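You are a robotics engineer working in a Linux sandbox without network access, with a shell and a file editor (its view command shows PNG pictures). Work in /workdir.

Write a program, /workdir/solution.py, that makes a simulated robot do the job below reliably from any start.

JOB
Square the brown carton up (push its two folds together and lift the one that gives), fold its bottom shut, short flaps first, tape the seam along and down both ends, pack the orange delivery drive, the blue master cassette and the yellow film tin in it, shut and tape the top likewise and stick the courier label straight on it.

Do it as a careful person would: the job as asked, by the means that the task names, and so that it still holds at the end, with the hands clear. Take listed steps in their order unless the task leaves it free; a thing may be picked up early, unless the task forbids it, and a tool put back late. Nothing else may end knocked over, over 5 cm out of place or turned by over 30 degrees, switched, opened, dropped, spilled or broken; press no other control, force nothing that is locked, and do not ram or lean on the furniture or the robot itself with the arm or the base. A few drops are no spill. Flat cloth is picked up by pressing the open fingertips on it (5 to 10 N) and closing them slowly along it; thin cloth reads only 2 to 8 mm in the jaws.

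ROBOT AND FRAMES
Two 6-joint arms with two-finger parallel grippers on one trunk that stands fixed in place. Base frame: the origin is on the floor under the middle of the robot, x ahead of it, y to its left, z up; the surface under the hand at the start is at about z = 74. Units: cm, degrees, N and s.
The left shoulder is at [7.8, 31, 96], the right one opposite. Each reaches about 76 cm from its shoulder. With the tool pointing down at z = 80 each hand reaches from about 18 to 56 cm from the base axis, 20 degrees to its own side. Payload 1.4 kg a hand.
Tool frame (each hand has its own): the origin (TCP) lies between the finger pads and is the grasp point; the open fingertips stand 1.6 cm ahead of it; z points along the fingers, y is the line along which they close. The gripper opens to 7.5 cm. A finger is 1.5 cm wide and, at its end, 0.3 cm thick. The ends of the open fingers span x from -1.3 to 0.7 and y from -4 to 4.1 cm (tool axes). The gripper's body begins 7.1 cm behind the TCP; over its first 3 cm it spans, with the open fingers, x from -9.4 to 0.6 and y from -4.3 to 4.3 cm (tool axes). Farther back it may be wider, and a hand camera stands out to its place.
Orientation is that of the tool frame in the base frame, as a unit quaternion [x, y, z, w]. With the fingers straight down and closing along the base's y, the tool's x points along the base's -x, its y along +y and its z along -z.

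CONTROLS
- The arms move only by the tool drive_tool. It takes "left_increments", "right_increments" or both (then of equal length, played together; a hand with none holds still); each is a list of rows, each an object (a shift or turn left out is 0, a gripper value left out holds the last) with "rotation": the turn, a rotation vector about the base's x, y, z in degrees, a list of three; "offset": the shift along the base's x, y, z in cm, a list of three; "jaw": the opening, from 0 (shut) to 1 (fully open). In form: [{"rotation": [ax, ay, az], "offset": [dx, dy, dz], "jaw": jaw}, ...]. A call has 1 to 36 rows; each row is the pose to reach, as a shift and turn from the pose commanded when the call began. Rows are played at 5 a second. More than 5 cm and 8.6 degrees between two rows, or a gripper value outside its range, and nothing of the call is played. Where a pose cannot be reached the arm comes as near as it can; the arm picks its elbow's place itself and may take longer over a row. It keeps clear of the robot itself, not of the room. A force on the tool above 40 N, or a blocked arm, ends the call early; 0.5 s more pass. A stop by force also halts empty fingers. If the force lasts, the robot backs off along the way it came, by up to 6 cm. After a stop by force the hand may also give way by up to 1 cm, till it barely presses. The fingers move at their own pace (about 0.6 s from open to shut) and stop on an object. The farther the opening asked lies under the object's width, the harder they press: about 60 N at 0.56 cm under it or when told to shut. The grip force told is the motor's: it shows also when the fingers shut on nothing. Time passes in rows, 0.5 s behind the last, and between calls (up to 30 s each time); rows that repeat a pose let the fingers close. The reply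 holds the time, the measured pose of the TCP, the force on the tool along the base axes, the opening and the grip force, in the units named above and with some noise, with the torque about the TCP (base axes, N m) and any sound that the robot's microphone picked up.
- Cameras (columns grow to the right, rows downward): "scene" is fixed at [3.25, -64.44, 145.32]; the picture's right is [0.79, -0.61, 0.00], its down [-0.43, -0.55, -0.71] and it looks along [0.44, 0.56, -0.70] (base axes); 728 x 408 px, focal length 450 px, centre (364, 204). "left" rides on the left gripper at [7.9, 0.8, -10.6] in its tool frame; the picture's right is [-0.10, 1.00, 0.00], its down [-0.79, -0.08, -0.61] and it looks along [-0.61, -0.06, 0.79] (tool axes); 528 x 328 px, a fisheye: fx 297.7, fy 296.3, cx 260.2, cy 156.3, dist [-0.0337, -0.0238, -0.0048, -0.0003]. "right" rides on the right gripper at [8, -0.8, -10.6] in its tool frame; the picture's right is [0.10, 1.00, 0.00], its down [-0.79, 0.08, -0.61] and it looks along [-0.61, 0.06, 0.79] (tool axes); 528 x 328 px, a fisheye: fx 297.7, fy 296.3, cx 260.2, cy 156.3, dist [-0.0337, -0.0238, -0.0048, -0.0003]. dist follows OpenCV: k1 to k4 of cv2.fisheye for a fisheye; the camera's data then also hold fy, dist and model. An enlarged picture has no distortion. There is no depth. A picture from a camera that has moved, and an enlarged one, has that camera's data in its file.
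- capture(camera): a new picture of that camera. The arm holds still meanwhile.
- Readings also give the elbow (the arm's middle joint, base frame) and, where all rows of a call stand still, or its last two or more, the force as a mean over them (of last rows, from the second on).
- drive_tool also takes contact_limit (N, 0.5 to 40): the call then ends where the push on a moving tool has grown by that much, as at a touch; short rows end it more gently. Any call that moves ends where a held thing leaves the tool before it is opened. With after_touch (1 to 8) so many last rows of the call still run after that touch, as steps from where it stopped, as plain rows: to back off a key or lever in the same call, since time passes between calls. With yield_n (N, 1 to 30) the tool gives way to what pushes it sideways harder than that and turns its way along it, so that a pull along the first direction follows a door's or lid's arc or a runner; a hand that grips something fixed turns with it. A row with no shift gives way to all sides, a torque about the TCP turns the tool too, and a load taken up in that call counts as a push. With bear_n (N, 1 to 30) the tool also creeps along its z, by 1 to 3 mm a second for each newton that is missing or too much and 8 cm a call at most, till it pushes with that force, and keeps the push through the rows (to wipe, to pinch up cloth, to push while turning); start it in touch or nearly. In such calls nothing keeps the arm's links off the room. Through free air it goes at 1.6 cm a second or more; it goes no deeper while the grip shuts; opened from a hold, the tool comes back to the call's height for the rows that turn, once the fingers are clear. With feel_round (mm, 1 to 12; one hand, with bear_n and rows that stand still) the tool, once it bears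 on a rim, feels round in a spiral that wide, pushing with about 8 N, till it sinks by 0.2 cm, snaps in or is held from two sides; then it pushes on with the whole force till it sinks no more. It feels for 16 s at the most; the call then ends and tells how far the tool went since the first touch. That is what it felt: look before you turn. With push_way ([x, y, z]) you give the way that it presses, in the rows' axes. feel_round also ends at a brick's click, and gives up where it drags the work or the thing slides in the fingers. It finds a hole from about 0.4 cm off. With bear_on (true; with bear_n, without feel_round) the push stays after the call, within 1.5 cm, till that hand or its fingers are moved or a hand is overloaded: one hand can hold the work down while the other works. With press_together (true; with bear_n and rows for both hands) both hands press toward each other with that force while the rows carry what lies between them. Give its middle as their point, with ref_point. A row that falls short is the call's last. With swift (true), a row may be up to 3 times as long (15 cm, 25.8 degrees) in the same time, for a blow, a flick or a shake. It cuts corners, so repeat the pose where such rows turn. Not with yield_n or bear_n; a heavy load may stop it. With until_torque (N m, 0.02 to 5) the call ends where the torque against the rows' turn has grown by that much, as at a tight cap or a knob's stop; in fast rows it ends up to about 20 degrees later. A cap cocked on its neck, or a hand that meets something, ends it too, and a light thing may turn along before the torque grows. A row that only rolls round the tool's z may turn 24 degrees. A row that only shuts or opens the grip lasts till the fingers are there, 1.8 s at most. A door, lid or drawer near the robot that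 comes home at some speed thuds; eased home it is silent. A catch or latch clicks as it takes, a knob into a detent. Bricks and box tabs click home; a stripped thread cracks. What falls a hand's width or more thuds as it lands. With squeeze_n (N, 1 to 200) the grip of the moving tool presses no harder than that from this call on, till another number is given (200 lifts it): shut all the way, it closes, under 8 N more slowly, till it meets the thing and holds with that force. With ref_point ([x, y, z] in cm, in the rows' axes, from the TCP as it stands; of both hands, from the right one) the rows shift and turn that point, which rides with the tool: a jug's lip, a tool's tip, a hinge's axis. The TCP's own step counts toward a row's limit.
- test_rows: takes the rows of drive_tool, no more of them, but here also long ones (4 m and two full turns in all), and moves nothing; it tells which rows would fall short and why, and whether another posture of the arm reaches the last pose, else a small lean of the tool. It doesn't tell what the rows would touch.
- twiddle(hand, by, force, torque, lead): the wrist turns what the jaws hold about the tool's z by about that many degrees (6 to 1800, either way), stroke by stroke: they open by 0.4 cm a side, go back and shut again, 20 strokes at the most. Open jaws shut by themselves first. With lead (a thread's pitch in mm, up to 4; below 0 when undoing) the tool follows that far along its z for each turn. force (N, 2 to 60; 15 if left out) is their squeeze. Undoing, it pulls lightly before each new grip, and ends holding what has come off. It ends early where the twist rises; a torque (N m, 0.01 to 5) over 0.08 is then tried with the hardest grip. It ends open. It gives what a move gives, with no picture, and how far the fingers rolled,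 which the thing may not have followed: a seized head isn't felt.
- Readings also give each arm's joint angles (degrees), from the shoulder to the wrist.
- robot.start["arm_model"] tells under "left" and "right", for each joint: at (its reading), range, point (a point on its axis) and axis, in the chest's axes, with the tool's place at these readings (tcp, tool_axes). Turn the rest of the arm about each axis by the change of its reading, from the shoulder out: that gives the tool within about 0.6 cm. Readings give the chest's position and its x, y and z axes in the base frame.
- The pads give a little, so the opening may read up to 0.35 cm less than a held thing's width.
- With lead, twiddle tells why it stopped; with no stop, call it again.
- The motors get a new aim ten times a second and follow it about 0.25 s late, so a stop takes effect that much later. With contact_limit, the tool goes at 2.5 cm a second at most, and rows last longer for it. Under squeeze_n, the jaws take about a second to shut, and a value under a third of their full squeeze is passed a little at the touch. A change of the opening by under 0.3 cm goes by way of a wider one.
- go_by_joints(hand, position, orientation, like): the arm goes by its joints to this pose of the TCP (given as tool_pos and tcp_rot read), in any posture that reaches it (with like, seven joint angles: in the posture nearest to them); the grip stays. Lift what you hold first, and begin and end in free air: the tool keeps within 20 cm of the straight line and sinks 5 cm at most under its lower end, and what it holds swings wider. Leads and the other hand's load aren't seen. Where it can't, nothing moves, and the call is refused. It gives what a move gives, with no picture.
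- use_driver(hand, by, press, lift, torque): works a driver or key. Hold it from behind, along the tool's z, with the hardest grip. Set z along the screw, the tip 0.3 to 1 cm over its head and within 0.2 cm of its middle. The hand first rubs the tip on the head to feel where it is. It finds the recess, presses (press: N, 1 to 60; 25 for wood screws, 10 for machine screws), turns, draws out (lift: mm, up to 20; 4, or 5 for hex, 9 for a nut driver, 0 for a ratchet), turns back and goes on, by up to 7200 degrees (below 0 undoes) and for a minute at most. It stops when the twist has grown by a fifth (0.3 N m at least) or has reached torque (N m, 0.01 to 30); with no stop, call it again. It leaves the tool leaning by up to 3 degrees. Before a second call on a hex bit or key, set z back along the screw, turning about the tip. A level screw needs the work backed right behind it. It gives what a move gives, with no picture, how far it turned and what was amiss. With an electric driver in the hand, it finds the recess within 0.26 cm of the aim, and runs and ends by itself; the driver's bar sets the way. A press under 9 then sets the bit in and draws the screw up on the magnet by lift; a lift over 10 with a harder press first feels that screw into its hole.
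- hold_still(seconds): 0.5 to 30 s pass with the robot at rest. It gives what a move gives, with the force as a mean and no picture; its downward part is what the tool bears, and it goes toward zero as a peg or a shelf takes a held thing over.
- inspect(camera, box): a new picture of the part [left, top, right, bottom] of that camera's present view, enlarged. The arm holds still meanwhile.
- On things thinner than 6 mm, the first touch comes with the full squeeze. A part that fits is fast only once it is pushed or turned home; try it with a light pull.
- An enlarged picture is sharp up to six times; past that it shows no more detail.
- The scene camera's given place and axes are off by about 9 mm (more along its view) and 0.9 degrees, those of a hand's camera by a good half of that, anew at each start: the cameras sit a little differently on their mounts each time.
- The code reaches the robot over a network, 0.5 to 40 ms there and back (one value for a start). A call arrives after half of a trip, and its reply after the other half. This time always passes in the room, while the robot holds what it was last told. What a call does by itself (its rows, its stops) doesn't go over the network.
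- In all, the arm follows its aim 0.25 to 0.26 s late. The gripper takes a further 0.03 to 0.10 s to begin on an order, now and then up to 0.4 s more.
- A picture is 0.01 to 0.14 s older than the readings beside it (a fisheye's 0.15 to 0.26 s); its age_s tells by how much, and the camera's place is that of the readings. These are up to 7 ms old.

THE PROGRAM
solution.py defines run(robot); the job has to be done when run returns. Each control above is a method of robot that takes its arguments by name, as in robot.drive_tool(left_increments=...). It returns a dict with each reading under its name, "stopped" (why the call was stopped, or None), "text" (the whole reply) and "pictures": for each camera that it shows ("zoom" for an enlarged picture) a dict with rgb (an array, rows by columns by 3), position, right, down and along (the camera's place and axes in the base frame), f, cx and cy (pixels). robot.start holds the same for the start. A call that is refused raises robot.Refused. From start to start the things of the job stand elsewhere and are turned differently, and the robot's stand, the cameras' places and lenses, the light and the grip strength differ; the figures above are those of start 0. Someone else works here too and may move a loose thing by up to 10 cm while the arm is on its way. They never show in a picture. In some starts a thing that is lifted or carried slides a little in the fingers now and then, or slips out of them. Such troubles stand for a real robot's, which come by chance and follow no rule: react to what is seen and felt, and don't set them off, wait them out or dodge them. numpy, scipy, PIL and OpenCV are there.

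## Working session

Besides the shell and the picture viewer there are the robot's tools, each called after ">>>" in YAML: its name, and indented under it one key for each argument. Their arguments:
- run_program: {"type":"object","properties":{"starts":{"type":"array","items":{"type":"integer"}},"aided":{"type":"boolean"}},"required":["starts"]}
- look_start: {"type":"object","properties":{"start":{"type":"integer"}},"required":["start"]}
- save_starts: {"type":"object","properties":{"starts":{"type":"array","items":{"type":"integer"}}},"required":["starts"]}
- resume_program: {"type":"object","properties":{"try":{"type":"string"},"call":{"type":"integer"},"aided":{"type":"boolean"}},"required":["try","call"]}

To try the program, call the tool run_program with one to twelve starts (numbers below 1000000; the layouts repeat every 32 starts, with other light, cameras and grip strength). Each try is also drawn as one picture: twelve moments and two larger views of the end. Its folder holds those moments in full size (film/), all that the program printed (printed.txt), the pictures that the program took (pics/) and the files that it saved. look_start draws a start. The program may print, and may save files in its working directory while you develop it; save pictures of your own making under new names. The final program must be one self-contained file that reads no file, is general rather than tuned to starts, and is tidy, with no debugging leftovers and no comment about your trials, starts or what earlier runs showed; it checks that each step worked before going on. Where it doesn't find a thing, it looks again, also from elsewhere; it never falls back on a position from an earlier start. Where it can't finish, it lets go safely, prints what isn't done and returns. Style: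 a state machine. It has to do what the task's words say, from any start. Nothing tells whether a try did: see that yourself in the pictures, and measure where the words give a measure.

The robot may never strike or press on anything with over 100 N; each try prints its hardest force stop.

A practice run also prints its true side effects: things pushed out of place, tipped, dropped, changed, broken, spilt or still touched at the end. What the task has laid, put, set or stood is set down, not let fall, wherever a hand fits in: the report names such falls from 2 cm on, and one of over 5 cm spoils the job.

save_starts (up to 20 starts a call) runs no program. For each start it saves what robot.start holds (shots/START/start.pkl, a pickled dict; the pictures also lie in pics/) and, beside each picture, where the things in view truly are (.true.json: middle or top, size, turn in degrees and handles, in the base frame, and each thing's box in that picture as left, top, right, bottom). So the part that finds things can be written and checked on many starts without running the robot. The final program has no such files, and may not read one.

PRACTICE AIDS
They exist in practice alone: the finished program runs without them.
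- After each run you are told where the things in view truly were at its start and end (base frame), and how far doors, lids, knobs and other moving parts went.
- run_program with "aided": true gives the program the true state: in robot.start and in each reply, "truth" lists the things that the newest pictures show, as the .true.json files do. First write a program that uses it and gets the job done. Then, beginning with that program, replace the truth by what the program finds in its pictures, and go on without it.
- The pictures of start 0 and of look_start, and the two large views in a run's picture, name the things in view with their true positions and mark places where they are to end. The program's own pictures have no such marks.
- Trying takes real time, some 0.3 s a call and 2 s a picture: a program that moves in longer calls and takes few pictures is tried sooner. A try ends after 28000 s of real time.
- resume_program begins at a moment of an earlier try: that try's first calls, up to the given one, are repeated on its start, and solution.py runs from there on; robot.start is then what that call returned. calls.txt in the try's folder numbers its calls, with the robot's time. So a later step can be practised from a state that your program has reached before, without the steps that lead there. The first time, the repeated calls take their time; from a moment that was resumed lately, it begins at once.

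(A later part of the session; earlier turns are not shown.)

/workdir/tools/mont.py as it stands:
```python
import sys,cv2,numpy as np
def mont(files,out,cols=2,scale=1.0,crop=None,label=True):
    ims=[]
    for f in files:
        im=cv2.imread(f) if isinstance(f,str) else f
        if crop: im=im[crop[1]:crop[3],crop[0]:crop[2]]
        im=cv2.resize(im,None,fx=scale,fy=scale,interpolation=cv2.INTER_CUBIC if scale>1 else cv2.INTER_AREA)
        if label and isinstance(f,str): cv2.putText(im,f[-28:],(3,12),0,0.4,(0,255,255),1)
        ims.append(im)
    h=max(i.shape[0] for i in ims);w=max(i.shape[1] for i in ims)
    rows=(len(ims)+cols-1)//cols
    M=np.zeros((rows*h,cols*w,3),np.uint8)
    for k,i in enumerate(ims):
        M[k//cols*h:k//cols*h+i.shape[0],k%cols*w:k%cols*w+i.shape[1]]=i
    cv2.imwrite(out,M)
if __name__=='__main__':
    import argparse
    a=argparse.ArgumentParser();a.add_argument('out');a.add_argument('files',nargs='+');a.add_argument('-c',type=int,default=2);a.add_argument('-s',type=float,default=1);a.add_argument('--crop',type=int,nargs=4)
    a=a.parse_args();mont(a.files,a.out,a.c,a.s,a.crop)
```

```bash
cd /workdir && cat exp/gun.py; echo ------; tail -n +24 exp/e17.py; echo ------; tail -n +24 exp/e18.py; echo -----; tail -n +24 exp/e19.py; cat tools/build.py tools/last.sh; ls runs; cat runs/031*/log.txt
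```

```text
ROLLER=vec(14.1,-5,0); hold=Pose((-6.3,-1.7,0.0),turn(Y,-30)@turn(Z,180)@DOWN); pt=hold.inv()@ROLLER
def gun_setup(s,A,held=False):
    global B,d,top,v,yw
    B,th=true_box(s.T,s.fresh); yw=wrap(heading(B.R[:,0]),180); d=-(turn(Z,yw)@X); top=B.p+4.98*Z; v=np.cross(d,Z)
    if held: A.load['right']=(4.7,hold.inv()@vec(1.5,0,0)); POINT['right']=pt
def GR(a):
    ca,sa=math.cos(math.radians(a)),math.sin(math.radians(a)); gx=-Z*ca-d*sa; gy=-d*ca+Z*sa; return np.array([gx,gy,np.cross(gx,gy)]).T
def GP(A,u,z,a,f=(0,0,0),side=0):
    POINT['right']=pt
    return A.pushing('right',placing(ROLLER,top+u*d+z*Z+side*v,GR(a))@hold,f[0]*d+f[1]*v+f[2]*Z,pt)
def where(A): r=A.pose('right')@pt-top; return vec(r@d,r@v,r[2])
def give(A):
    M=A.model['right']; P,pts,ax=M.chain(A.joints('right')); J=np.cross(ax,P@pt-pts)@np.array([d,v,Z]).T
    return np.radians(J.T@(J/M.STIFFNESS[:,None]))
def grep(A,t):
    s=A.robot; s.mark({'aim': {h: (A.aim[h].p, A.aim[h].R) for h in HANDS}}); g=s.T.get('red tape gun'); E=A.pose('right')@hold.inv(); f=A.felt('right',pt); x=''
    if 'red tape gun' in s.fresh:
        e0=g['centre']-E.p; e1=g['handles'][0]-E@vec(-9.35,-1.75,0); r=E@ROLLER+e0+(e0-e1)*1.5-top
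        x='true %.1f,%.1f,%.1f'%(r@d,r@v,r[2])
    log('#%d %s at %.1f,%.1f,%.1f'%(s.n,t,*where(A)),x,'a%.0f F%.1f,%.1f,%.1f w%.2f'%(math.degrees(math.atan2(-E.R[:,0]@d,-E.R[2,0])),f@d,f@v,f[2],A.width('right')),s.carton().replace(' r-0','').replace(' r0','').replace(' p-180','').replace(' p180','').split(' top')[0])
def step(A,u,z,a,f,side=0,t='',speed=5):
    A.move(right=GP(A,u,z,a,f,side),speed=speed,spin=25); F=vec(*f)+np.linalg.solve(give(A),vec(u,side,z)-where(A)); grep(A,t+'[%.1f,%.1f,%.1f]'%tuple(F)); return F
def LP(A,u,z,f,side=0,phi=25,yaw=0): return HP(A,'left',top+u*d+z*Z+side*v,0,phi,0,yw+yaw,-f*Z)
------
def main(s,A):
    if REPLICA:
        A.move(**{h:HP(A,h,vec(44,-8+SIDE[h]*6,97),40,15,0,-20) for h in HANDS},jaws={'left':0,'right':0}); s._r.put(Pose((44.2,-8.2,85.5),turn(Z,-20)@turn(X,180)),88,{'left bottom flap':88,'right bottom flap':88,'front bottom flap':45,'back bottom flap':45}); A.grip(left=0,right=0)
    gun_setup(s,A)
    if REPLICA:
        A.move(**{h:[HP(A,h,top+SIDE[h]*3*v+3.5*Z,36,15,0,yw,-3*Z-SIDE[h]*3*v),HP(A,h,top+SIDE[h]*1.3*v,28,15,0,yw,-9*Z)] for h in HANDS},speed=4); rep(A,'shut'); r=A.pose('right')@TIP
        A.move(left=A.aim['left'].shifted(vec(0,3,8)),right=HP(A,'right',r,52,10,0,yw,f=-9*Z))
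        A.move(left=LP(A,5,6.5,0,1.8),jaws={'left':0.5})
        A.move(left=[LP(A,5,4,0,1.5),LP(A,5,2.5,5,0.4),LP(A,5,0,8),LP(A,5,0,22)],speed=4); rep(A,'press')
        A.move(right=A.aim['right'].shifted(vec(0,-8,6)))
        G=Pose((48.7,-35.6,76.9),turn(Z,4)); h0=Pose((-6.3,-1.7,0.0),turn(Y,-30)@DOWN)
        A.move(right=(G@h0).shifted(12*Z),jaws={'right':0.6})
        A.move(right=G@h0,speed=8); A.grip(right=0)
        A.move(right=[A.pushing('right',Pose(G.p,turn(Z,y))@h0,3*Z,h0.inv()@vec(1.5,0,0)) for y in(4,20,35,50,62)]); A.move(right=Pose(G.p,turn(Z,62))@h0); A.grip(right=0.6)
        G=A.pose('right')@h0.inv(); g=s.T['red tape gun']; G=Pose(g['centre'],turn(Z,g['yaw'])); p=G@hold.p+11*Z
        A.move(right=A.swing('right',A.aim['right'].shifted(11*Z),(G@hold).shifted(11*Z))); show(A,'over',['right'],0)
        A.move(right=G@hold,speed=8); A.grip(right=0); show(A,'held',['right'],0); snap(s,G.p,15)
    else: A.move(left=LP(A,5,0.6,23),speed=4)
    gun_setup(s,A,True); P=A.aim['right']
    A.move(right=[A.pushing('right',P.shifted(z*Z),(0,0,0)) for z in(1,18)],speed=10); grep(A,'up')
    A.move(right=A.swing('right',GP(A,-15,0,10,side=-18))+[GP(A,-14.5,-4.5,5)]); grep(A,'before'); snap(s,top+8*Z,25)
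    F=vec(0,0,0)
    for k in range(2): F=np.clip(step(A,-13.5,-4.5,5,F,t='trim'),-4,4)
    for f in (0.5,1.5,2.5,3.5):
        F=np.clip(step(A,-11.6,-4.5,5,(f,F[1],F[2]),t='f%.1f'%f),-4,4)
    for z in (-3.5,-2.5,-1.5):
        F=np.clip(step(A,where(A)[0],z,5,(3.5,F[1],F[2]),t='z%.1f'%z),-6,6)
------
def main(s,A):
    gun_setup(s,A,True); F=vec(0,0,0)
    F=step(A,-11.9,-0.2,5,(3.5,0,0),t='z0')
    F=step(A,-11.9,0.3,5,(1.2,0,0),t='ease')
    for u,z in ((-11.5,1),(-11,1.6),(-10.5,2)): F=step(A,u,z,7,(1.2,0,0.5),t='over')
    snap(s,top-10*d,7)
    for f in (3,7): F=np.clip(step(A,-9,1.5,8,(0.5,0,-f),t='down'),-4,4)
    for u in (-7,-5): F=np.clip(step(A,u,where(A)[2],10,(F[0],F[1],-7),t='u%d'%u),-4,4)
    snap(s,top-8*d,8)
    A.move(left=[LP(A,5,0.6,0),LP(A,5,7,0,2)],speed=8); grep(A,'left off')
    A.move(left=LP(A,3,8,0,14,35,-70)); s.capture(camera='left'); snap(s,top-2*d,12)
-----
def main(s,A):
    gun_setup(s,A,True); F=vec(0.4,0,0); c=lambda F:np.clip(F,-1.2,1.2)
    A.move(left=LP(A,-5,7,0,9,55,-70),jaws={'left':1}); s.inspect(camera='left',box=[150,20,370,157])
    for u,a in ((-2,15),(1,22),(4,30),(6,38),(7,45),(8,52),(9,60)): F=c(step(A,u,where(A)[2],a,(0.4,F[1],-6),t='u%d'%u))
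    A.move(left=[LP(A,-3,4,0,0,35,-70),LP(A,-3,0.4,0,0,35,-70),LP(A,-3,0.4,18,0,35,-70)],speed=8); rep(A,'left on',['left'])
    snap(s,top+3*d,12)
    step(A,10.0,1.6,62,(0.2,0,-1),t='ease')
    step(A,12.8,1.0,65,(0,0,0),t='out')
    step(A,12.8,-2.0,65,(0,0,0),t='dn'); snap(s,top+10*d,9)
    for f in (1.5,3,4.5): F=c(step(A,12,-2,65,(-f,0,0),t='f%.1f'%f))
    for z in (-3,-4,-5): F=c(step(A,where(A)[0],z,65,(-4.5,F[1],F[2]),t='z%d'%z))
    snap(s,top+10*d,9)
    for a in (55,45,38,31,24): F=c(step(A,where(A)[0],-5,a,(-4.5,F[1],F[2]),t='a%d'%a))
    snap(s,top+10*d,9)
    step(A,16,-5,30,(0,0,0),t='away'); snap(s,top+10*d,9)
import sys,glob
# build.py exp/file.py [run call]
src=''.join(open(f).read()+'\n\n' for f in sorted(glob.glob('/workdir/src/*.py')))
res=(int(sys.argv[2]),int(sys.argv[3])) if len(sys.argv)>3 else None
src+='\nREPLICA=False\nRESUME=%r\n'%(res,)+open(sys.argv[1]).read()+'''

def run(robot):
    s, A = begin(robot, RESUME)
    try: main(s, A)
    except Exception:
        import traceback; log(traceback.format_exc())
    finally: s.save()
'''
open('/workdir/solution.py','w').write(src); compile(src,'solution.py','exec')
#!/bin/bash
# last.sh [cols] [scale]: log of the newest run, montage of its pictures
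cd /workdir; d=$(ls -d runs/* | tail -1); date +%H:%M; echo $d; cat $d/log.txt
ls $d/my/*.png >/dev/null 2>&1 && python3 tools/mont.py tmp/a.png $d/my/*.png -c ${1:-2} -s ${2:-1}
true
002_start7
003_start7
004_start7
005_start7
006_start7
007_start7
008_start7
009_start7
010_start7
011_start7
012_start7
013_start7
014_start7
015_start7
016_start7
017_start7
018_start7
019_start7
020_start7
021_start7
022_start7
023_start7
024_start7
025_start7
026_start7
027_start7
028_start7
029_start7
030_start7
031_start7
  #126 heard: rip
#126 u-2[0.3,0.1,-6.5] at -2.1,0.2,1.9 true -2.0,0.2,1.1 a15 F-0.2,0.1,6.4 w2.19 box 44.2,-8.2,85.4 y-110 th88 bot 90/90/88/90
  #127 heard: rip
#127 u1[0.6,-0.4,-5.8] at 0.8,0.5,2.2 true 0.9,0.4,1.2 a22 F-0.4,0.3,5.9 w2.19 box 44.2,-8.2,85.4 y-110 th88 bot 90/90/88/90
  #128 heard: rip
#128 u4[0.3,-0.4,-6.2] at 4.0,0.2,2.4 true 3.6,-0.0,1.3 a30 F-0.1,0.4,6.3 w2.19 box 44.2,-8.2,85.4 y-110 th88 bot 90/90/88/90
  #129 heard: rip
#129 u6[0.0,-0.2,-6.4] at 6.1,0.0,2.4 true 5.3,-0.1,1.6 a37 F0.3,-0.1,6.8 w2.19 box 44.2,-8.2,85.4 y-110 th88 bot 89/89/88/90
#130 u7[-0.1,0.1,-6.2] at 7.2,0.0,2.3 true 6.3,0.1,1.5 a44 F0.6,-0.4,6.5 w2.19 box 44.2,-8.2,85.4 y-110 th88 bot 89/89/88/90
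  #131 heard: rip
#131 u8[-1.6,1.3,-7.0] at 8.5,0.2,2.1 true 7.5,0.4,1.7 a51 F2.1,-1.6,7.2 w2.19 box 44.2,-8.2,85.4 y-110 th88 bot 89/89/89/90
  #132 heard: rip
#132 u9[0.3,-0.3,-5.4] at 10.3,1.5,1.9 true 9.4,2.0,1.6 a57 F0.8,-0.7,5.8 w2.19 box 44.2,-8.2,85.4 y-110 th88 bot 89/89/89/90
#133 left on L[2.7,-0.3,-5.5] F-1,1,19| box 44.1,-8.3,85.4 y-110 r0 p180 th88 bot 89/89/89/90
#135 ease[0.6,-0.6,-1.4] at 10.0,0.4,2.0 true 9.2,1.1,1.5 a62 F-1.7,1.3,0.2 w2.19 box 44.1,-8.3,85.4 y-110 th88 bot 89/89/89/90
#136 out[0.4,-0.5,-0.3] at 12.7,0.1,1.3 true 11.9,1.3,1.0 a65 F-1.8,0.9,-1.1 w2.19 box 44.1,-8.3,85.4 y-110 th88 bot 89/89/89/90
  #137 heard: rip
#137 dn[-1.8,0.5,-2.3] at 13.0,0.5,-1.1 true 12.1,1.6,-1.2 a65 F0.6,-0.3,0.8 w2.19 box 44.2,-8.2,85.4 y-110 th88 bot 89/89/89/90
#139 f1.5[-6.4,2.3,-3.6] at 12.8,0.9,-1.0 true 12.2,2.1,-1.2 a65 F6.0,-1.8,3.8 w2.19 box 44.2,-8.1,85.4 y-110 th88 bot 89/89/89/90
#140 f3.0[-7.7,2.2,-3.4] at 12.8,0.9,-1.1 true 12.0,2.1,-1.2 a65 F6.5,-1.5,2.9 w2.19 box 44.2,-8.1,85.4 y-110 th88 bot 89/89/89/90
#141 f4.5[-9.1,2.2,-3.4] at 12.7,0.8,-1.1 true 12.0,2.3,-0.9 a65 F8.5,-1.7,3.4 w2.19 box 44.2,-8.1,85.4 y-110 th88 bot 89/89/89/90
#142 z-3[-5.6,0.6,-4.7] at 12.8,1.0,-1.2 true 12.1,2.2,-1.0 a66 F3.4,0.6,3.3 w2.19 box 44.2,-8.1,85.4 y-110 th88 bot 89/89/89/90
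#143 z-4[-7.2,0.9,-6.9] at 12.8,0.8,-1.4 true 12.0,2.1,-1.2 a67 F6.2,-0.4,5.9 w2.19 box 44.2,-8.2,85.4 y-110 th88 bot 89/89/89/90
#144 z-5[-8.0,1.2,-8.6] at 12.8,1.2,-1.6 true 12.1,2.1,-1.1 a68 F7.3,-0.9,7.8 w2.19 box 44.2,-8.1,85.4 y-110 th88 bot 89/89/89/90
#146 a55[-6.3,0.8,-8.2] at 12.9,2.4,-0.8 true 12.0,2.3,-0.8 a57 F7.2,-1.6,8.6 w2.19 box 44.2,-8.1,85.4 y-110 th88 bot 89/89/89/90
#147 a45[-3.7,-1.4,-5.8] at 12.6,3.6,-0.0 true 11.7,2.4,-0.3 a47 F6.4,-1.5,8.5 w2.19 box 44.2,-8.1,85.4 y-110 th88 bot 89/89/89/90
#148 a38[-5.3,-1.6,-6.3] at 12.4,4.1,0.3 true 11.7,2.4,-0.3 a41 F8.2,-2.4,10.2 w2.19 box 44.2,-8.1,85.4 y-110 th88 bot 89/89/89/90
#149 a31[-4.5,-3.0,-4.7] at 11.9,5.0,0.9 true 11.6,2.4,-0.2 a34 F7.5,-1.8,9.5 w2.19 box 44.2,-8.1,85.4 y-110 th88 bot 89/89/89/90
#150 a24[-5.4,-2.1,-5.5] at 11.3,5.3,1.2 true 11.5,2.3,-0.3 a27 F7.8,-2.5,10.2 w2.19 box 44.2,-8.1,85.4 y-110 th88 bot 89/89/89/90
#152 away[0.9,-1.7,0.7] at 15.9,1.3,-4.1 true 15.1,-1.8,-4.9 a30 F-0.6,1.3,-0.1 w2.19 box 44.2,-8.1,85.4 y-110 th88 bot 89/89/89/90
```

```bash
cd /workdir && cat tools/replica.py tools/rrun.py tools/lib.py
```

```text
"""My own rough MuJoCo stand-in for the robot, built from measurements. SI inside."""
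exec(open('/workdir/tools/lib.py').read())
import mujoco
def S(v): return ' '.join('%.6g'%x for x in np.ravel(v))
def Q(R): return S(Rotation.from_matrix(R).as_quat(scalar_first=True))
def box(c,h,extra=''): return '<geom type="box" pos="%s" size="%s" %s/>'%(S(np.array(c)/100),S(np.array(h)/100),extra)
def cyl(a,b,r,extra='',t='cylinder'): return '<geom type="%s" fromto="%s" size="%g" %s/>'%(t,S(np.r_[a,b]/100),r/100,extra)
LAY=json.load(open('/workdir/tools/layouts.json'))
class Replica:
    class Refused(Exception): pass
    def __init__(s,start,seed=0,err=1.0,**P):
        rng=s.rng=np.random.default_rng(seed*100+start); U=lambda a,b:(a+b)/2+min(err,1)*rng.uniform(-1,1)*(b-a)/2
        s.P=P=dict(dict(mu=U(0.9,1.4),tor=U(0.0005,0.0015),fr=U(0.7,1.6),crease=U(0.85,1.2),mass=0.07,mut=U(0.4,0.55)),**P)
        d,T=load_start(start); lay=LAY[str(start)]; s.T0=T
        s.M={h:ArmModel(d['arm_model'][h],Pose(d['chest position'])) for h in HANDS}
        meshes='';body='';act='';eq='';ex=''
        for sg,nm in((1,'p'),(-1,'n')):
            th=lambda z:0.3+(1.6-z)*0.2
            for k,prof in enumerate(([(0.3,1.6),(-1.0,1.6),(-4.6,-3.7),(0.8,-3.7)],[(0.8,-3.7),(-4.6,-3.7),(-10,-6),(-10,-7.1),(1.0,-7.1)])):
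                meshes+='<mesh name="f%s%d" vertex="%s"/>'%(nm,k,S(np.array([(x,sg*y,z) for x,z in prof for y in(0,th(z))])/100))
        for h in HANDS:
            M=s.M[h]; p=M.points; bit=2 if h=='left' else 4; cc='contype="%d" conaffinity="%d" rgba=".35 .35 .4 1" '%(bit,7-bit); n=lambda t:cc+'name="%s_%s"'%(h,t)
            links=['',cyl(p[1],p[2],3.3,n('upper'),'capsule'),cyl(p[2]+6*unit(np.cross(p[3]-p[2],M.axes[2])),p[3],3.0,n('fore'),'capsule'),
                   cyl(p[3]-3*M.axes[3],p[3]+3*M.axes[3],3.2,n('j4'))+cyl(p[4]-0.5*unit(p[4]-p[5]-((p[4]-p[5])@M.axes[5])*M.axes[5]),p[4]+4.5*unit(p[4]-p[5]-((p[4]-p[5])@M.axes[5])*M.axes[5]),2.9,n('j5')),'','']
            for k in range(6):
                kp,kv,fl=(80,5,0.55) if k<3 else (10,0.9,0.05)
                body+='<body gravcomp="1"><inertial pos="%s" mass="%g" diaginertia=".001 .001 .001"/><joint name="%s%d" pos="%s" axis="%s" armature="%g" damping="%g" frictionloss="%g" range="%s"/>%s'%(S((p[k]+p[min(k+1,5)])/200),1 if k<3 else .4,h,k,S(p[k]/100),S(M.axes[k]),.03 if k<3 else .003,kv,fl*P['fr'],S(np.radians([M.low[k]-2-M.at[k],M.high[k]+2-M.at[k]])),links[k])
                act+='<position name="%s%d" joint="%s%d" kp="%g"/>'%(h,k,h,k,kp)
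            E=Pose(err*rng.normal(0,0.2,3),from_rotvec(err*rng.normal(0,2.0,3))); s.__dict__['E'+h]=E; W=M.tool@E
            body+='<body name="%s_tool" gravcomp="1" pos="%s" quat="%s"><inertial pos="-.04 0 -.1" mass=".4" diaginertia=".001 .001 .001"/>'%(h,S(W.p/100),Q(W.R))+box((-4.4,0,-8.4),(5,4.3,1.3),n('body'))+cyl((-4.4,0,-9),(-4.4,0,-20),2.9,n('motor'))+cyl((-2,0,-12.5),(8,0,-11.6),.5,n('stalk'),'capsule')+box((8.8,.8 if h=='left' else -.8,-11.6),(1.3,1.3,1.3),n('cam')+' euler="0 -.66 0"')
            for sg,nm in((1,'p'),(-1,'n')):
                body+='<body gravcomp="1"><inertial pos="0 0 -.04" mass=".08" diaginertia="1e-4 1e-4 1e-4"/><joint name="%sf%s" type="slide" axis="0 %d 0" range="0 .0375" armature="2" damping="150"/>'%(h,nm,sg)+''.join('<geom type="mesh" mesh="f%s%d" %s priority="1" condim="4" friction="%g %g 0.0001"/>'%(nm,k,n('finger'+nm+str(k)),P['mu'],P['tor']) for k in(0,1))+'</body>'
                act+='<position name="%sf%s" joint="%sf%s" kp="20000" forcerange="-60 60"/>'%(h,nm,h,nm)
            eq+='<joint joint1="%sfp" joint2="%sfn"/>'%(h,h)
            body+='</body>'*7
        c=lay['carton']; Rz=turn(Z,c[2]+90); R=Rz@np.array([Y,Z,X]).T
        den='density="%g" rgba=".8 .55 .3 1" friction="%g"'%(P['mass']/(2*33*22.5*.35e-6),P['mut']); s.cre=[]
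        def hinge(n,ax,l,rg=''):
            Mf=(0.0205*9/16 if 'flap' in n else 0.0028)*l*P['crease']; s.cre.append((n,Mf)); return '<joint name="%s" axis="%s" stiffness="%g" damping="0.01" armature="2e-4" %s/>'%(n,ax,Mf/math.radians(9),rg or 'range="-2.74 %g"'%(1.58 if l==20 else 2.74))
        def wall(n,l):   # wall along local -x from its hinge, outside is -y
            hz=4.8 if l==20 else 4.45; t=box((-l/2,-.175,0),(l/2,.175,hz),den+' name="%s wall"'%n)
            for e,sg in(('top',1),('bottom',-1)):
                f='%s %s flap'%(n,e); t+='<body name="%s" pos="%s">'%(f,S(vec(-l/2,-.175,sg*hz)/100))+hinge(f,'%d 0 0'%-sg,l)+box((0,0,sg*3.32),(l/2-P.get('slot',.3),.175,3.32),den.replace('.55 .3','.62 .35' if sg>0 else '.45 .3')+' name="%s"'%f)+'</body>'
            return t
        body+='<body name="carton" pos="%s" quat="%s"><freejoint name="carton"/>'%(S(vec(c[0],c[1],74.36)/100+R@X*.1),Q(R))+wall('front',20)
        body+='<body>'+hinge('left wall','0 0 -1',18,'range=".035 3.1"')+'<body pos="-.13 0 0" euler="0 0 3.14159265">'+wall('left',13)+'</body><body pos="-.13 0 0">'+hinge('back wall','0 0 1',9)+'<body pos="-.2 0 0" euler="0 0 3.14159265">'+wall('back',20)+'</body></body></body>'
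        body+='<body pos="-.2 0 0">'+hinge('right wall','0 0 -1',9)+wall('right',13)+'</body></body>'
        eq+='<joint joint1="left wall" joint2="right wall" solimp=".999 .9999 .001"/><joint joint1="left wall" joint2="back wall" solimp=".999 .9999 .001"/>'
        s.items=[n for n in T if n.split()[0] in('orange','blue') or 'tin' in n.split()]
        for n in s.items:
            t=T[n]; hh=np.array(t['size'])/2; e='name="%s" mass=".08" rgba=".2 .4 1 1" friction=".5"'%n
            body+='<body name="%s" pos="%s" quat="%s"><freejoint/>'%(n,S(np.array(t['centre'])/100),Q(turn(Z,t['yaw'])))+(cyl((0,0,-hh[2]),(0,0,hh[2]),hh[0],e) if 'tin' in n else box((0,0,0),hh,e))+'</body>'
        g=lay['gun']; e=lambda n,m:'name="gun_%s" mass="%g" rgba="1 .2 .2 1" friction=".5"'%(n,m)
        body+='<body name="red tape gun" pos="%s" quat="%s"><freejoint/>'%(S(vec(g[0],g[1],76.9)/100),Q(turn(Z,g[2])))+box((-9.35,-1.7,0),(6,1,1.6),e('handle',.08))+cyl((3.4,.85,-2.4),(3.4,.85,2.5),5.4,e('roll',.2))+cyl((14.1,-5,-2.5),(14.1,-5,2.5),1.25,e('roller',.02).replace('friction=".5"','friction=".1" priority="2"'))+box((3.5,-1.2,-2.8),(7.5,2.6,.1),e('plate',.05))+box((12,-3.8,-2.8),(2,1.3,.1),e('nose',.01))+box((-5,-1.2,-2.8),(1,2.6,.1),e('heel',.01))+box((12.7,-2.6,0),(.2,.1,2.5),e('blade',.005))+'</body>'
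        f=lay['feeder'];l=lay['leaflet'];tx,ty=lay['table']
        world=box((tx+45,ty+80,72),(45,80,2),'name="table" rgba=".7 .7 .7 1" friction="%g"'%P['mut'])+box((1,0,82),(13,40,2.5),'name="stand" contype="0" conaffinity="7" rgba=".2 .2 .2 1"')
        world+=box((f[0],f[1],77.7),(6,5.9,3.75),'name="feeder" rgba=".2 .2 .2 1" euler="0 0 %g"'%math.radians(f[2]))
        L=Pose((l[0],l[1],87.2),turn(Z,l[2]+90)); world+=box(L@vec(0,0,0),(.2,21,16.2),'name="leaflet" rgba="1 1 .9 1" quat="%s"'%Q(L.R@turn(Y,35)))
        xml='<mujoco><compiler angle="radian"/><option timestep="0.002" integrator="implicitfast" cone="elliptic" impratio="10"><flag multiccd="enable"/></option><default><geom solref=".004 1" solimp=".98 .999 .0005"/><equality solref=".004 1"/></default><asset>%s</asset><worldbody>%s</worldbody><equality>%s</equality><actuator>%s</actuator></mujoco>'%(meshes,world+body,eq,act)
        s.m=m=mujoco.MjModel.from_xml_string(xml); s.d=mujoco.MjData(m)
        s.ci=np.array([m.joint(n).qposadr[0] for n,_ in s.cre])
        s.isflap=np.array(['flap' in n for n,_ in s.cre]); s.rest=np.zeros(len(s.cre))
        for w in('left','back','right'): s.d.joint(w+' wall').qpos=0.035; m.qpos_spring[m.joint(w+' wall').qposadr[0]]=0.035
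        s.qi={h:[m.joint(h+str(k)).qposadr[0] for k in range(6)] for h in HANDS}; s.ai={h:[m.actuator(h+str(k)).id for k in range(6)] for h in HANDS}
        s.cmd={h:s.M[h].tool for h in HANDS}; s.q={h:s.M[h].at.copy() for h in HANDS}; s.jaw={h:1. for h in HANDS}; s.jc=dict(s.jaw)
        for h in HANDS:
            for n in'pn': s.d.joint(h+'f'+n).qpos=.0375
        s.hits={}; s.frames=[]; s.n=0; s.names=[m.geom(i).name for i in range(m.ngeom)]
        s._run(0.1,s.q); s.start=dict(s._reply(),arm_model=d['arm_model'],pictures=d['pictures'])
    def put(s,B,th,flaps={}):
        d=vec(-math.cos(math.radians(th)),math.sin(math.radians(th)),0); s.d.joint('carton').qpos[:]=np.r_[B@(10*X-6.5*d)/100,Rotation.from_matrix(B.R).as_quat(scalar_first=True)]
        for n,a in [(w+' wall',th) for w in('left','back','right')]+list(flaps.items()):
            s.d.joint(n).qpos=math.radians(a); s.m.qpos_spring[s.m.joint(n).qposadr[0]]=math.radians(a); s.rest[[c[0] for c in s.cre].index(n)]=math.radians(a)
        s._run(0.3,{}); s.hits={}
    def _run(s,dt,q1):
        n=max(1,int(round(dt/0.02))); q0=dict(s.q); m,d=s.m,s.d
        for i in range(n):
            for h in HANDS:
                d.ctrl[s.ai[h]]=np.radians(q0[h]+(q1.get(h,q0[h])-q0[h])*(i+1)/n-s.M[h].at)
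                s.jc[h]+=np.clip(s.jaw[h]-(0.1 if s.jaw[h]==0 else 0)-s.jc[h],-.033,.033); d.ctrl[s.ai[h][5]+1:s.ai[h][5]+3]=s.jc[h]*.0375
            for _ in range(5):
                mujoco.mj_step(m,d,2); th=d.qpos[s.ci]; y=math.radians(9); k=9/50
                s.rest=np.maximum(s.rest,0.64*th-0.2); m.qpos_spring[s.ci]=np.where(s.isflap,np.clip(s.rest,th-0.28,th+0.28),np.clip(m.qpos_spring[s.ci],(th-y)/(1+k),(th+y)/(1+k)))
        s.q.update(q1); f=np.zeros(6)
        for i,(a,b) in enumerate(d.contact.geom[:d.ncon]):
            a,b=sorted((s.names[a],s.names[b])); arm=[x for x in(a,b) if x.startswith(('left_','right_'))]; ab=a+'|'+b
            if any('finger' not in x for x in arm) or len(arm)==2 or any(k in ab for k in('leaflet','feeder','stand')) or ('table' not in ab and 'handle' not in ab and ('gun' in ab or a in s.items or b in s.items)):
                mujoco.mj_contactForce(m,d,i,f); key=ab.replace('fingerp','finger').replace('fingern','finger')
                if f[0]>0.05: s.hits[key]=max(s.hits.get(key,0),f[0])
    def _joints(s,h): return np.degrees(s.d.qpos[s.qi[h]])+s.M[h].at
    def _force(s,h):
        q=s._joints(h); P,pts,ax=s.M[h].chain(q); J=np.vstack([np.cross(ax,P.p-pts).T/100,ax.T])
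        return np.linalg.solve(J@J.T+1e-5*np.eye(6),J@s.d.qfrc_constraint[[s.m.joint(h+str(k)).dofadr[0] for k in range(6)]])
    def _reply(s,stopped=None,text=''):
        d=s.d; r={'stopped':stopped,'t':d.time,'pictures':{},'chest position':[0,0,96],'chest axes':np.eye(3).tolist()}
        for h in HANDS:
            q=s._joints(h); P=s.M[h].chain(q)[0]; F=s._force(h)
            r.update({h+'_tool_pos':P.p.tolist(),h+'_tcp_rot':Rotation.from_matrix(P.R).as_quat().tolist(),h+'_force':F[:3].tolist(),h+'_wrist_torque':F[3:].tolist(),h+'_width':200*d.joint(h+'fp').qpos[0],h+'_joint angles':np.insert(q,2,0).tolist()})
        T=[]
        for n,_ in s.cre:
            a=math.degrees(d.joint(n).qpos[0]); T.append(dict(name=n,centre=d.geom(n).xpos*100,pivot=d.joint(n).xanchor*100,now=180-a if n=='back wall' else a))
        R=d.geom('front wall').xmat.reshape(3,3); T.append(dict(name='carton',centre=d.geom('front wall').xpos*100,yaw=heading(-R[:,0])))
        for n in s.items+['red tape gun']:
            R=d.body(n).xmat.reshape(3,3); T.append(dict(name=n,centre=d.body(n).xpos*100,yaw=heading(R[:,0]),tilt=math.degrees(math.acos(min(1,R[2,2]))),R=R.copy(),handles=[d.body(n).xpos*100+R@vec(-9.35,-1.7,0)]))
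        T.append(s.T0['courier label']); r['truth']=T
        if s.hits: text+='\nHIT '+', '.join('%s %.1f'%kv for kv in s.hits.items()); s.hits={}
        r['text']='t: '+text; return r
    def drive_tool(s,left_increments=None,right_increments=None,contact_limit=None,squeeze_n=None,**k):
        rows={h:r for h,r in zip(HANDS,(left_increments,right_increments)) if r}; c0=dict(s.cmd); n=len(next(iter(rows.values()))); text=''
        P={h:[c0[h]]+[Pose(c0[h].p+r['offset'],from_rotvec(r['rotation'])@c0[h].R) for r in rows[h]] for h in rows}
        for h in rows:
            if squeeze_n: s.m.actuator_forcerange[s.ai[h][5]+1:s.ai[h][5]+3,0]=-min(60,squeeze_n)
            for a,b in zip(P[h],P[h][1:]):
                if a.gap(b)[0]>5 or a.gap(b)[1]>8.6 or n>36: raise s.Refused('row too long %s'%(a.gap(b),))
        for i in range(n):
            q={}
            for h in rows:
                q[h],miss=s.M[h].solve(P[h][i+1],2.0); s.cmd[h]=P[h][i+1]; s.jaw[h]=rows[h][i].get('jaw',s.jaw[h])
                if miss>3 and h not in text: text+='\n%s hand out of reach row %d %s'%(h,i,q[h].round())
                if body_gap(s.M[h],q[h])<0 and 'BODY' not in text: text+='\nBODY %s row %d'%(h,i)
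            s._run(max(0.2,max(np.abs(q[h]-s.q[h]).max() for h in q)/90),q)
            for h in rows:
                if np.linalg.norm(s._force(h)[:3])>40:
                    for g in HANDS: s.q[g]=s._joints(g); s.cmd[g]=s.M[g].chain(s.q[g])[0]
                    s._run(0.5,{}); return s._reply('force stop '+h,text)
        s._run(0.5,{}); return s._reply(None,text)
    def hold_still(s,seconds): s._run(seconds,{}); return s._reply()
    def view(s,at,az=-130,el=30,w=360,h=280,span=30):
        at=np.array(at,float); b=turn(Z,az)@turn(Y,-el)@X; r=unit(np.cross(Z,b)); up=np.cross(b,r); eye=at+120*b
        xs,ys=np.meshgrid(np.linspace(-1,1,w),np.linspace(1,-1,h)*h/w); v=(-b+(xs[...,None]*r+ys[...,None]*up)*span/120).reshape(-1,3); v/=np.linalg.norm(v,axis=1)[:,None]
        gid=np.zeros(len(v),np.int32); dist=np.zeros(len(v)); nrm=np.zeros(len(v)*3)
        for i,nm in enumerate(s.names): s.m.geom_group[i]=1 if nm.endswith(('upper','fore','stand')) else 0
        mujoco.mj_multiRay(s.m,s.d,eye/100,v.ravel(),np.array([1,0,0,0,0,0],np.uint8),1,-1,gid,dist,nrm,len(v),10.)
        sh=0.45+0.55*np.abs(nrm.reshape(-1,3)@unit(b+0.6*Z+.4*r)); im=(s.m.geom_rgba[gid,:3]*sh[:,None]*255*(gid>=0)[:,None]).reshape(h,w,3).astype(np.uint8)
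        g=gid.reshape(h,w); im[1:,1:][(g[1:,1:]!=g[:-1,1:])|(g[1:,1:]!=g[1:,:-1])]//=2
        s.frames.append(im[:,:,::-1].copy())
# rrun.py exp.py start[:seed[:err]] ... [-q] [k=v]
import sys; exec(open('/workdir/tools/replica.py').read())
os.chdir('/workdir/tmp'); quiet='-q' in sys.argv; PAR={a.split('=')[0]:float(a.split('=')[1]) for a in sys.argv if '=' in a}
OUT=[]
def log(*a): OUT.append(' '.join(str(x) for x in a))
def snap(s,c,cm=22,az=-150,el=25):
    if not quiet: s._r.view(c,az,el,span=cm*1.2)
RESUME=None; REPLICA=True
exec(compile(open('/workdir/'+sys.argv[1]).read(),sys.argv[1],'exec'))
def one(a):
    OUT.clear(); v=a.split(':'); R=Replica(int(v[0]),int(v[1]) if len(v)>1 else 0,float(v[2]) if len(v)>2 else float(len(v)>1),**PAR)
    s,A=begin(R)
    try: main(s,A)
    except Exception as e:
        import traceback; log('!',traceback.format_exc()[-500:] if not quiet else repr(e))
    if R.frames: mont(R.frames,'/workdir/tmp/a.png',cols=min(4,len(R.frames)))
    return '\n'.join(['== %s %s'%(a,' '.join('%s %.3g'%kv for kv in R.P.items()))]+OUT) if not quiet else a+' '+' ; '.join(l.strip() for l in OUT if l.startswith('!') or 'stopped' in l or ('-h' in sys.argv and 'HIT' in l))
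import multiprocessing as mp
with mp.Pool(2) as p:
    for o in p.imap(one,[a for a in sys.argv[2:] if a[0].isdigit()]): print(o,flush=True)
import glob as _g
for _f in sorted(_g.glob('/workdir/src/*.py')): exec(compile(open(_f).read(),_f,'exec'))
import json
def load_start(n):
    d=pickle.load(open(f'/workdir/shots/{n}/start.pkl','rb')); T={}
    for c in ['scene','left','right']:
        for t in json.load(open(f'/workdir/shots/{n}/pics/000_{c}.true.json'))['things']: T[t['name'].replace('brown carton ','').replace('brown ','')]=t
    return d,T
def rundir(n): return glob.glob('/workdir/runs/%03d_*'%n)[0]
def load_rec(n): return {r['n']:r for r in pickle.load(open(rundir(n)+'/rec.pkl','rb'))}
def load_pic(n,k,rec=None):
    r=(rec or load_rec(n))[k]; p=dict(next(iter(r['reply']['pictures'].values())))
    p['rgb']=cv2.imread(glob.glob(rundir(n)+'/my/%03d_*.png'%k)[0])[:,:,::-1].copy(); return p
def truth_of(r): return {t['name'].replace('brown carton ','').replace('brown ',''):t for t in r['reply'].get('truth',[])}
_d,_=load_start(0)
MODEL={h:ArmModel(_d['arm_model'][h],Pose(_d['chest position'])) for h in HANDS}
def ortho(V,frame,xr,yr,ppc,grid=1):
    xs=np.arange(xr[0],xr[1],1/ppc); ys=np.arange(yr[0],yr[1],1/ppc)
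    g=np.stack([*np.meshgrid(xs,ys),np.zeros((len(ys),len(xs)))],-1)
    im=V.sample(frame@g)[:,:,::-1].copy(); ov=im.copy()
    if grid:
        for x in range(int(math.ceil(xr[0]/grid))*grid,int(xr[1])+1,grid):
            k=int((x-xr[0])*ppc); cv2.line(ov,(k,0),(k,9999),(0,255,0),1); cv2.putText(im,str(x),(k,10),0,.33,(255,255,0))
        for y in range(int(math.ceil(yr[0]/grid))*grid,int(yr[1])+1,grid):
            k=int((y-yr[0])*ppc); cv2.line(ov,(0,k),(9999,k),(0,255,0),1); cv2.putText(im,str(y),(0,k),0,.33,(255,255,0))
    return cv2.addWeighted(im,.8,ov,.2,0)
import sys; sys.path.insert(0,'/workdir/tools')
from mont import mont
def tool_of(y,h): return Pose(y[h+'_tool_pos'],Rotation.from_quat(y[h+'_tcp_rot']).as_matrix())
TIP=vec(-.3,0,1.6)
def feas(h,P,seed=None,floor=74.5):
    M=MODEL[h]; q,miss=M.solve(P,4.0)
    if miss>0.5: return None,'ik'
    _,pts,_=M.chain(q)
    balls=[(P@vec(8.7,0,-11.6),2.0),(P@vec(-4.4,0,-14),3.2),(P@vec(-4.4,0,-19),3.5),(pts[3],4.5),(pts[4],4)]+[(P@vec(x,y,-8),.5) for x in(1,-10) for y in(-4.5,4.5)]
    for p,r in balls:
        if p[2]-r<floor: return None,'table'
    if body_gap(M,q)<0: return None,'body'
    return q,''

def body_gap(M,q):
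    P,pts,_=M.chain(q); g=[]
    for p,r in ((P@vec(8.7,0,-11.6),4.1),(pts[3],7.3),(pts[4],7.3),(P@vec(-4.4,0,-18),5.5),(P@vec(-4.4,0,-8),6.7)):
        g.append(np.hypot(max(p[0]-14.2,0),max(p[2]-84.5,0))-r); g.append(np.linalg.norm(np.r_[(p-pts[0])[:2],max(0,p[2]-96)])-5-r)
    return min(g)

def ik(h,p,R):
    """vectorised closed form; p (...,3), R (...,3,3) -> joints (...,6), room (deg), W, J4 point"""
    M=MODEL[h]; W=p+R@vec(-4.39,0,-16.62); b=M.points[0]; d=W-b
    q1=np.arctan2(d[...,1],d[...,0]); f=np.stack([np.cos(q1),np.sin(q1),0*q1],-1); l=np.stack([-np.sin(q1),np.cos(q1),0*q1],-1)
    z=R[...,2]; dot=lambda a,b:(a*b).sum(-1)
    q5=np.arcsin(np.clip(-dot(z,l),-1,1)); pit=np.arctan2(-z[...,2],dot(z,f)); e=f*np.cos(pit)[...,None]-Z*np.sin(pit)[...,None]
    x0=-f*np.sin(pit)[...,None]-Z*np.cos(pit)[...,None]; q6=np.arctan2(dot(np.cross(x0,R[...,0]),z),dot(x0,R[...,0]))
    J4=W-7.4*e; r=dot(J4-b,f)-2.0; hh=J4[...,2]-95.99; a,c=26.4,math.hypot(24.5,6); D=np.hypot(r,hh)
    cs=(D*D-a*a-c*c)/(2*a*c); bend=np.arccos(np.clip(cs,-1,1)); q2=np.arctan2(r,hh)-np.arctan2(c*np.sin(bend),a+c*np.cos(bend)); q3=bend+math.atan2(6,24.5)
    q=np.degrees(np.stack([q1,q2,q3,pit-q2-q3+math.pi/2,q5+math.pi/2,q6],-1))
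    rooms=np.minimum(q-M.low,M.high-q); rooms[...,2]=np.minimum(rooms[...,2],(a+c-0.5-D)*5)
    return q,rooms,W,J4
def room(h,P):
    q,rooms,W,J4=ik(h,P.p,P.R); b=MODEL[h].points[0]; g=[]
    for p,r in ((P@vec(8.7,0,-11.6),4.1),(J4,7.3),(W,7.3),(P@vec(-4.4,0,-8),6.7)):
        g.append(np.hypot(max(p[0]-14.2,0),max(p[2]-84.5,0))-r); g.append(np.linalg.norm(np.r_[(p-b)[:2],max(0,p[2]-96)])-5-r)
    v=list(rooms)+[5*min(g)]; k=int(np.argmin(v)); return v[k],'123456B'[k]
def ikf(h,p,R,loads):
    """closed-form joints plus commanded joints under loads [(force,point offset from p)]; rooms of both"""
    M=MODEL[h]; q,rooms,W,J4=ik(h,p,R); a=np.radians(q); f=np.stack([np.cos(a[...,0]),np.sin(a[...,0]),0*a[...,0]],-1); l=np.cross(Z,f)
    S=M.points[0]*vec(1,1,0)+96*Z+2*f; E=S+26.4*(f*np.sin(a[...,1:2])+Z*np.cos(a[...,1:2])); e=(W-J4)/7.4
    ax=[Z+0*f,l,l,l,np.cross(l,e),R[...,2]+0*f]; pt=[S-2*f,S,E,J4,W,W]
    dq=np.stack([sum((np.cross(ax[k],p+o-pt[k])*F).sum(-1) for F,o in loads) for k in range(6)],-1)/M.STIFFNESS
    return q,np.minimum(rooms,np.minimum(q+dq-M.low,M.high-q-dq)),W,dq
```

View /workdir/start0/pics/000_scene.png

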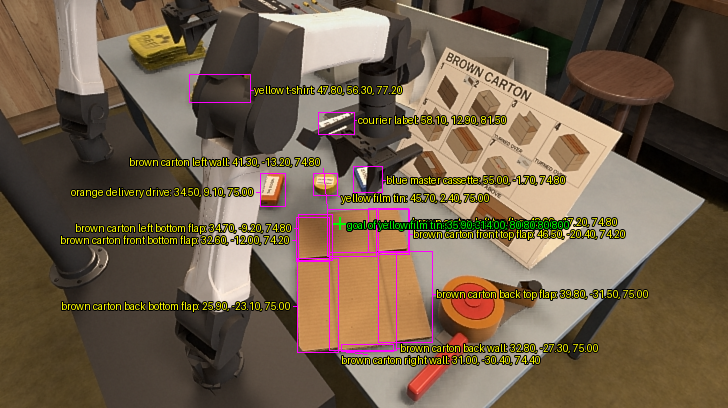

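```bash
cd /workdir && ls runs/031_start7 runs/031_start7/my runs/031_start7/film && python3 tools/mont.py tmp/a.png runs/031_start7/my/138_scene.png runs/031_start7/my/145_scene.png runs/031_start7/my/151_scene.png runs/031_start7/my/153_scene.png -c 2 -s 1
```

```text
runs/031_start7:
calls.txt
film
film.png
log.txt
my
pics
printed.txt
rec.pkl
solution.py

runs/031_start7/film:
00_173s.png
01_173s.png
02_184s.png
03_184s.png
04_184s.png
05_194s.png
06_194s.png
07_205s.png
08_205s.png
09_205s.png
10_212s.png
11_212s.png

runs/031_start7/my:
125_left.png
134_scene.png
138_scene.png
145_scene.png
151_scene.png
153_scene.png
```

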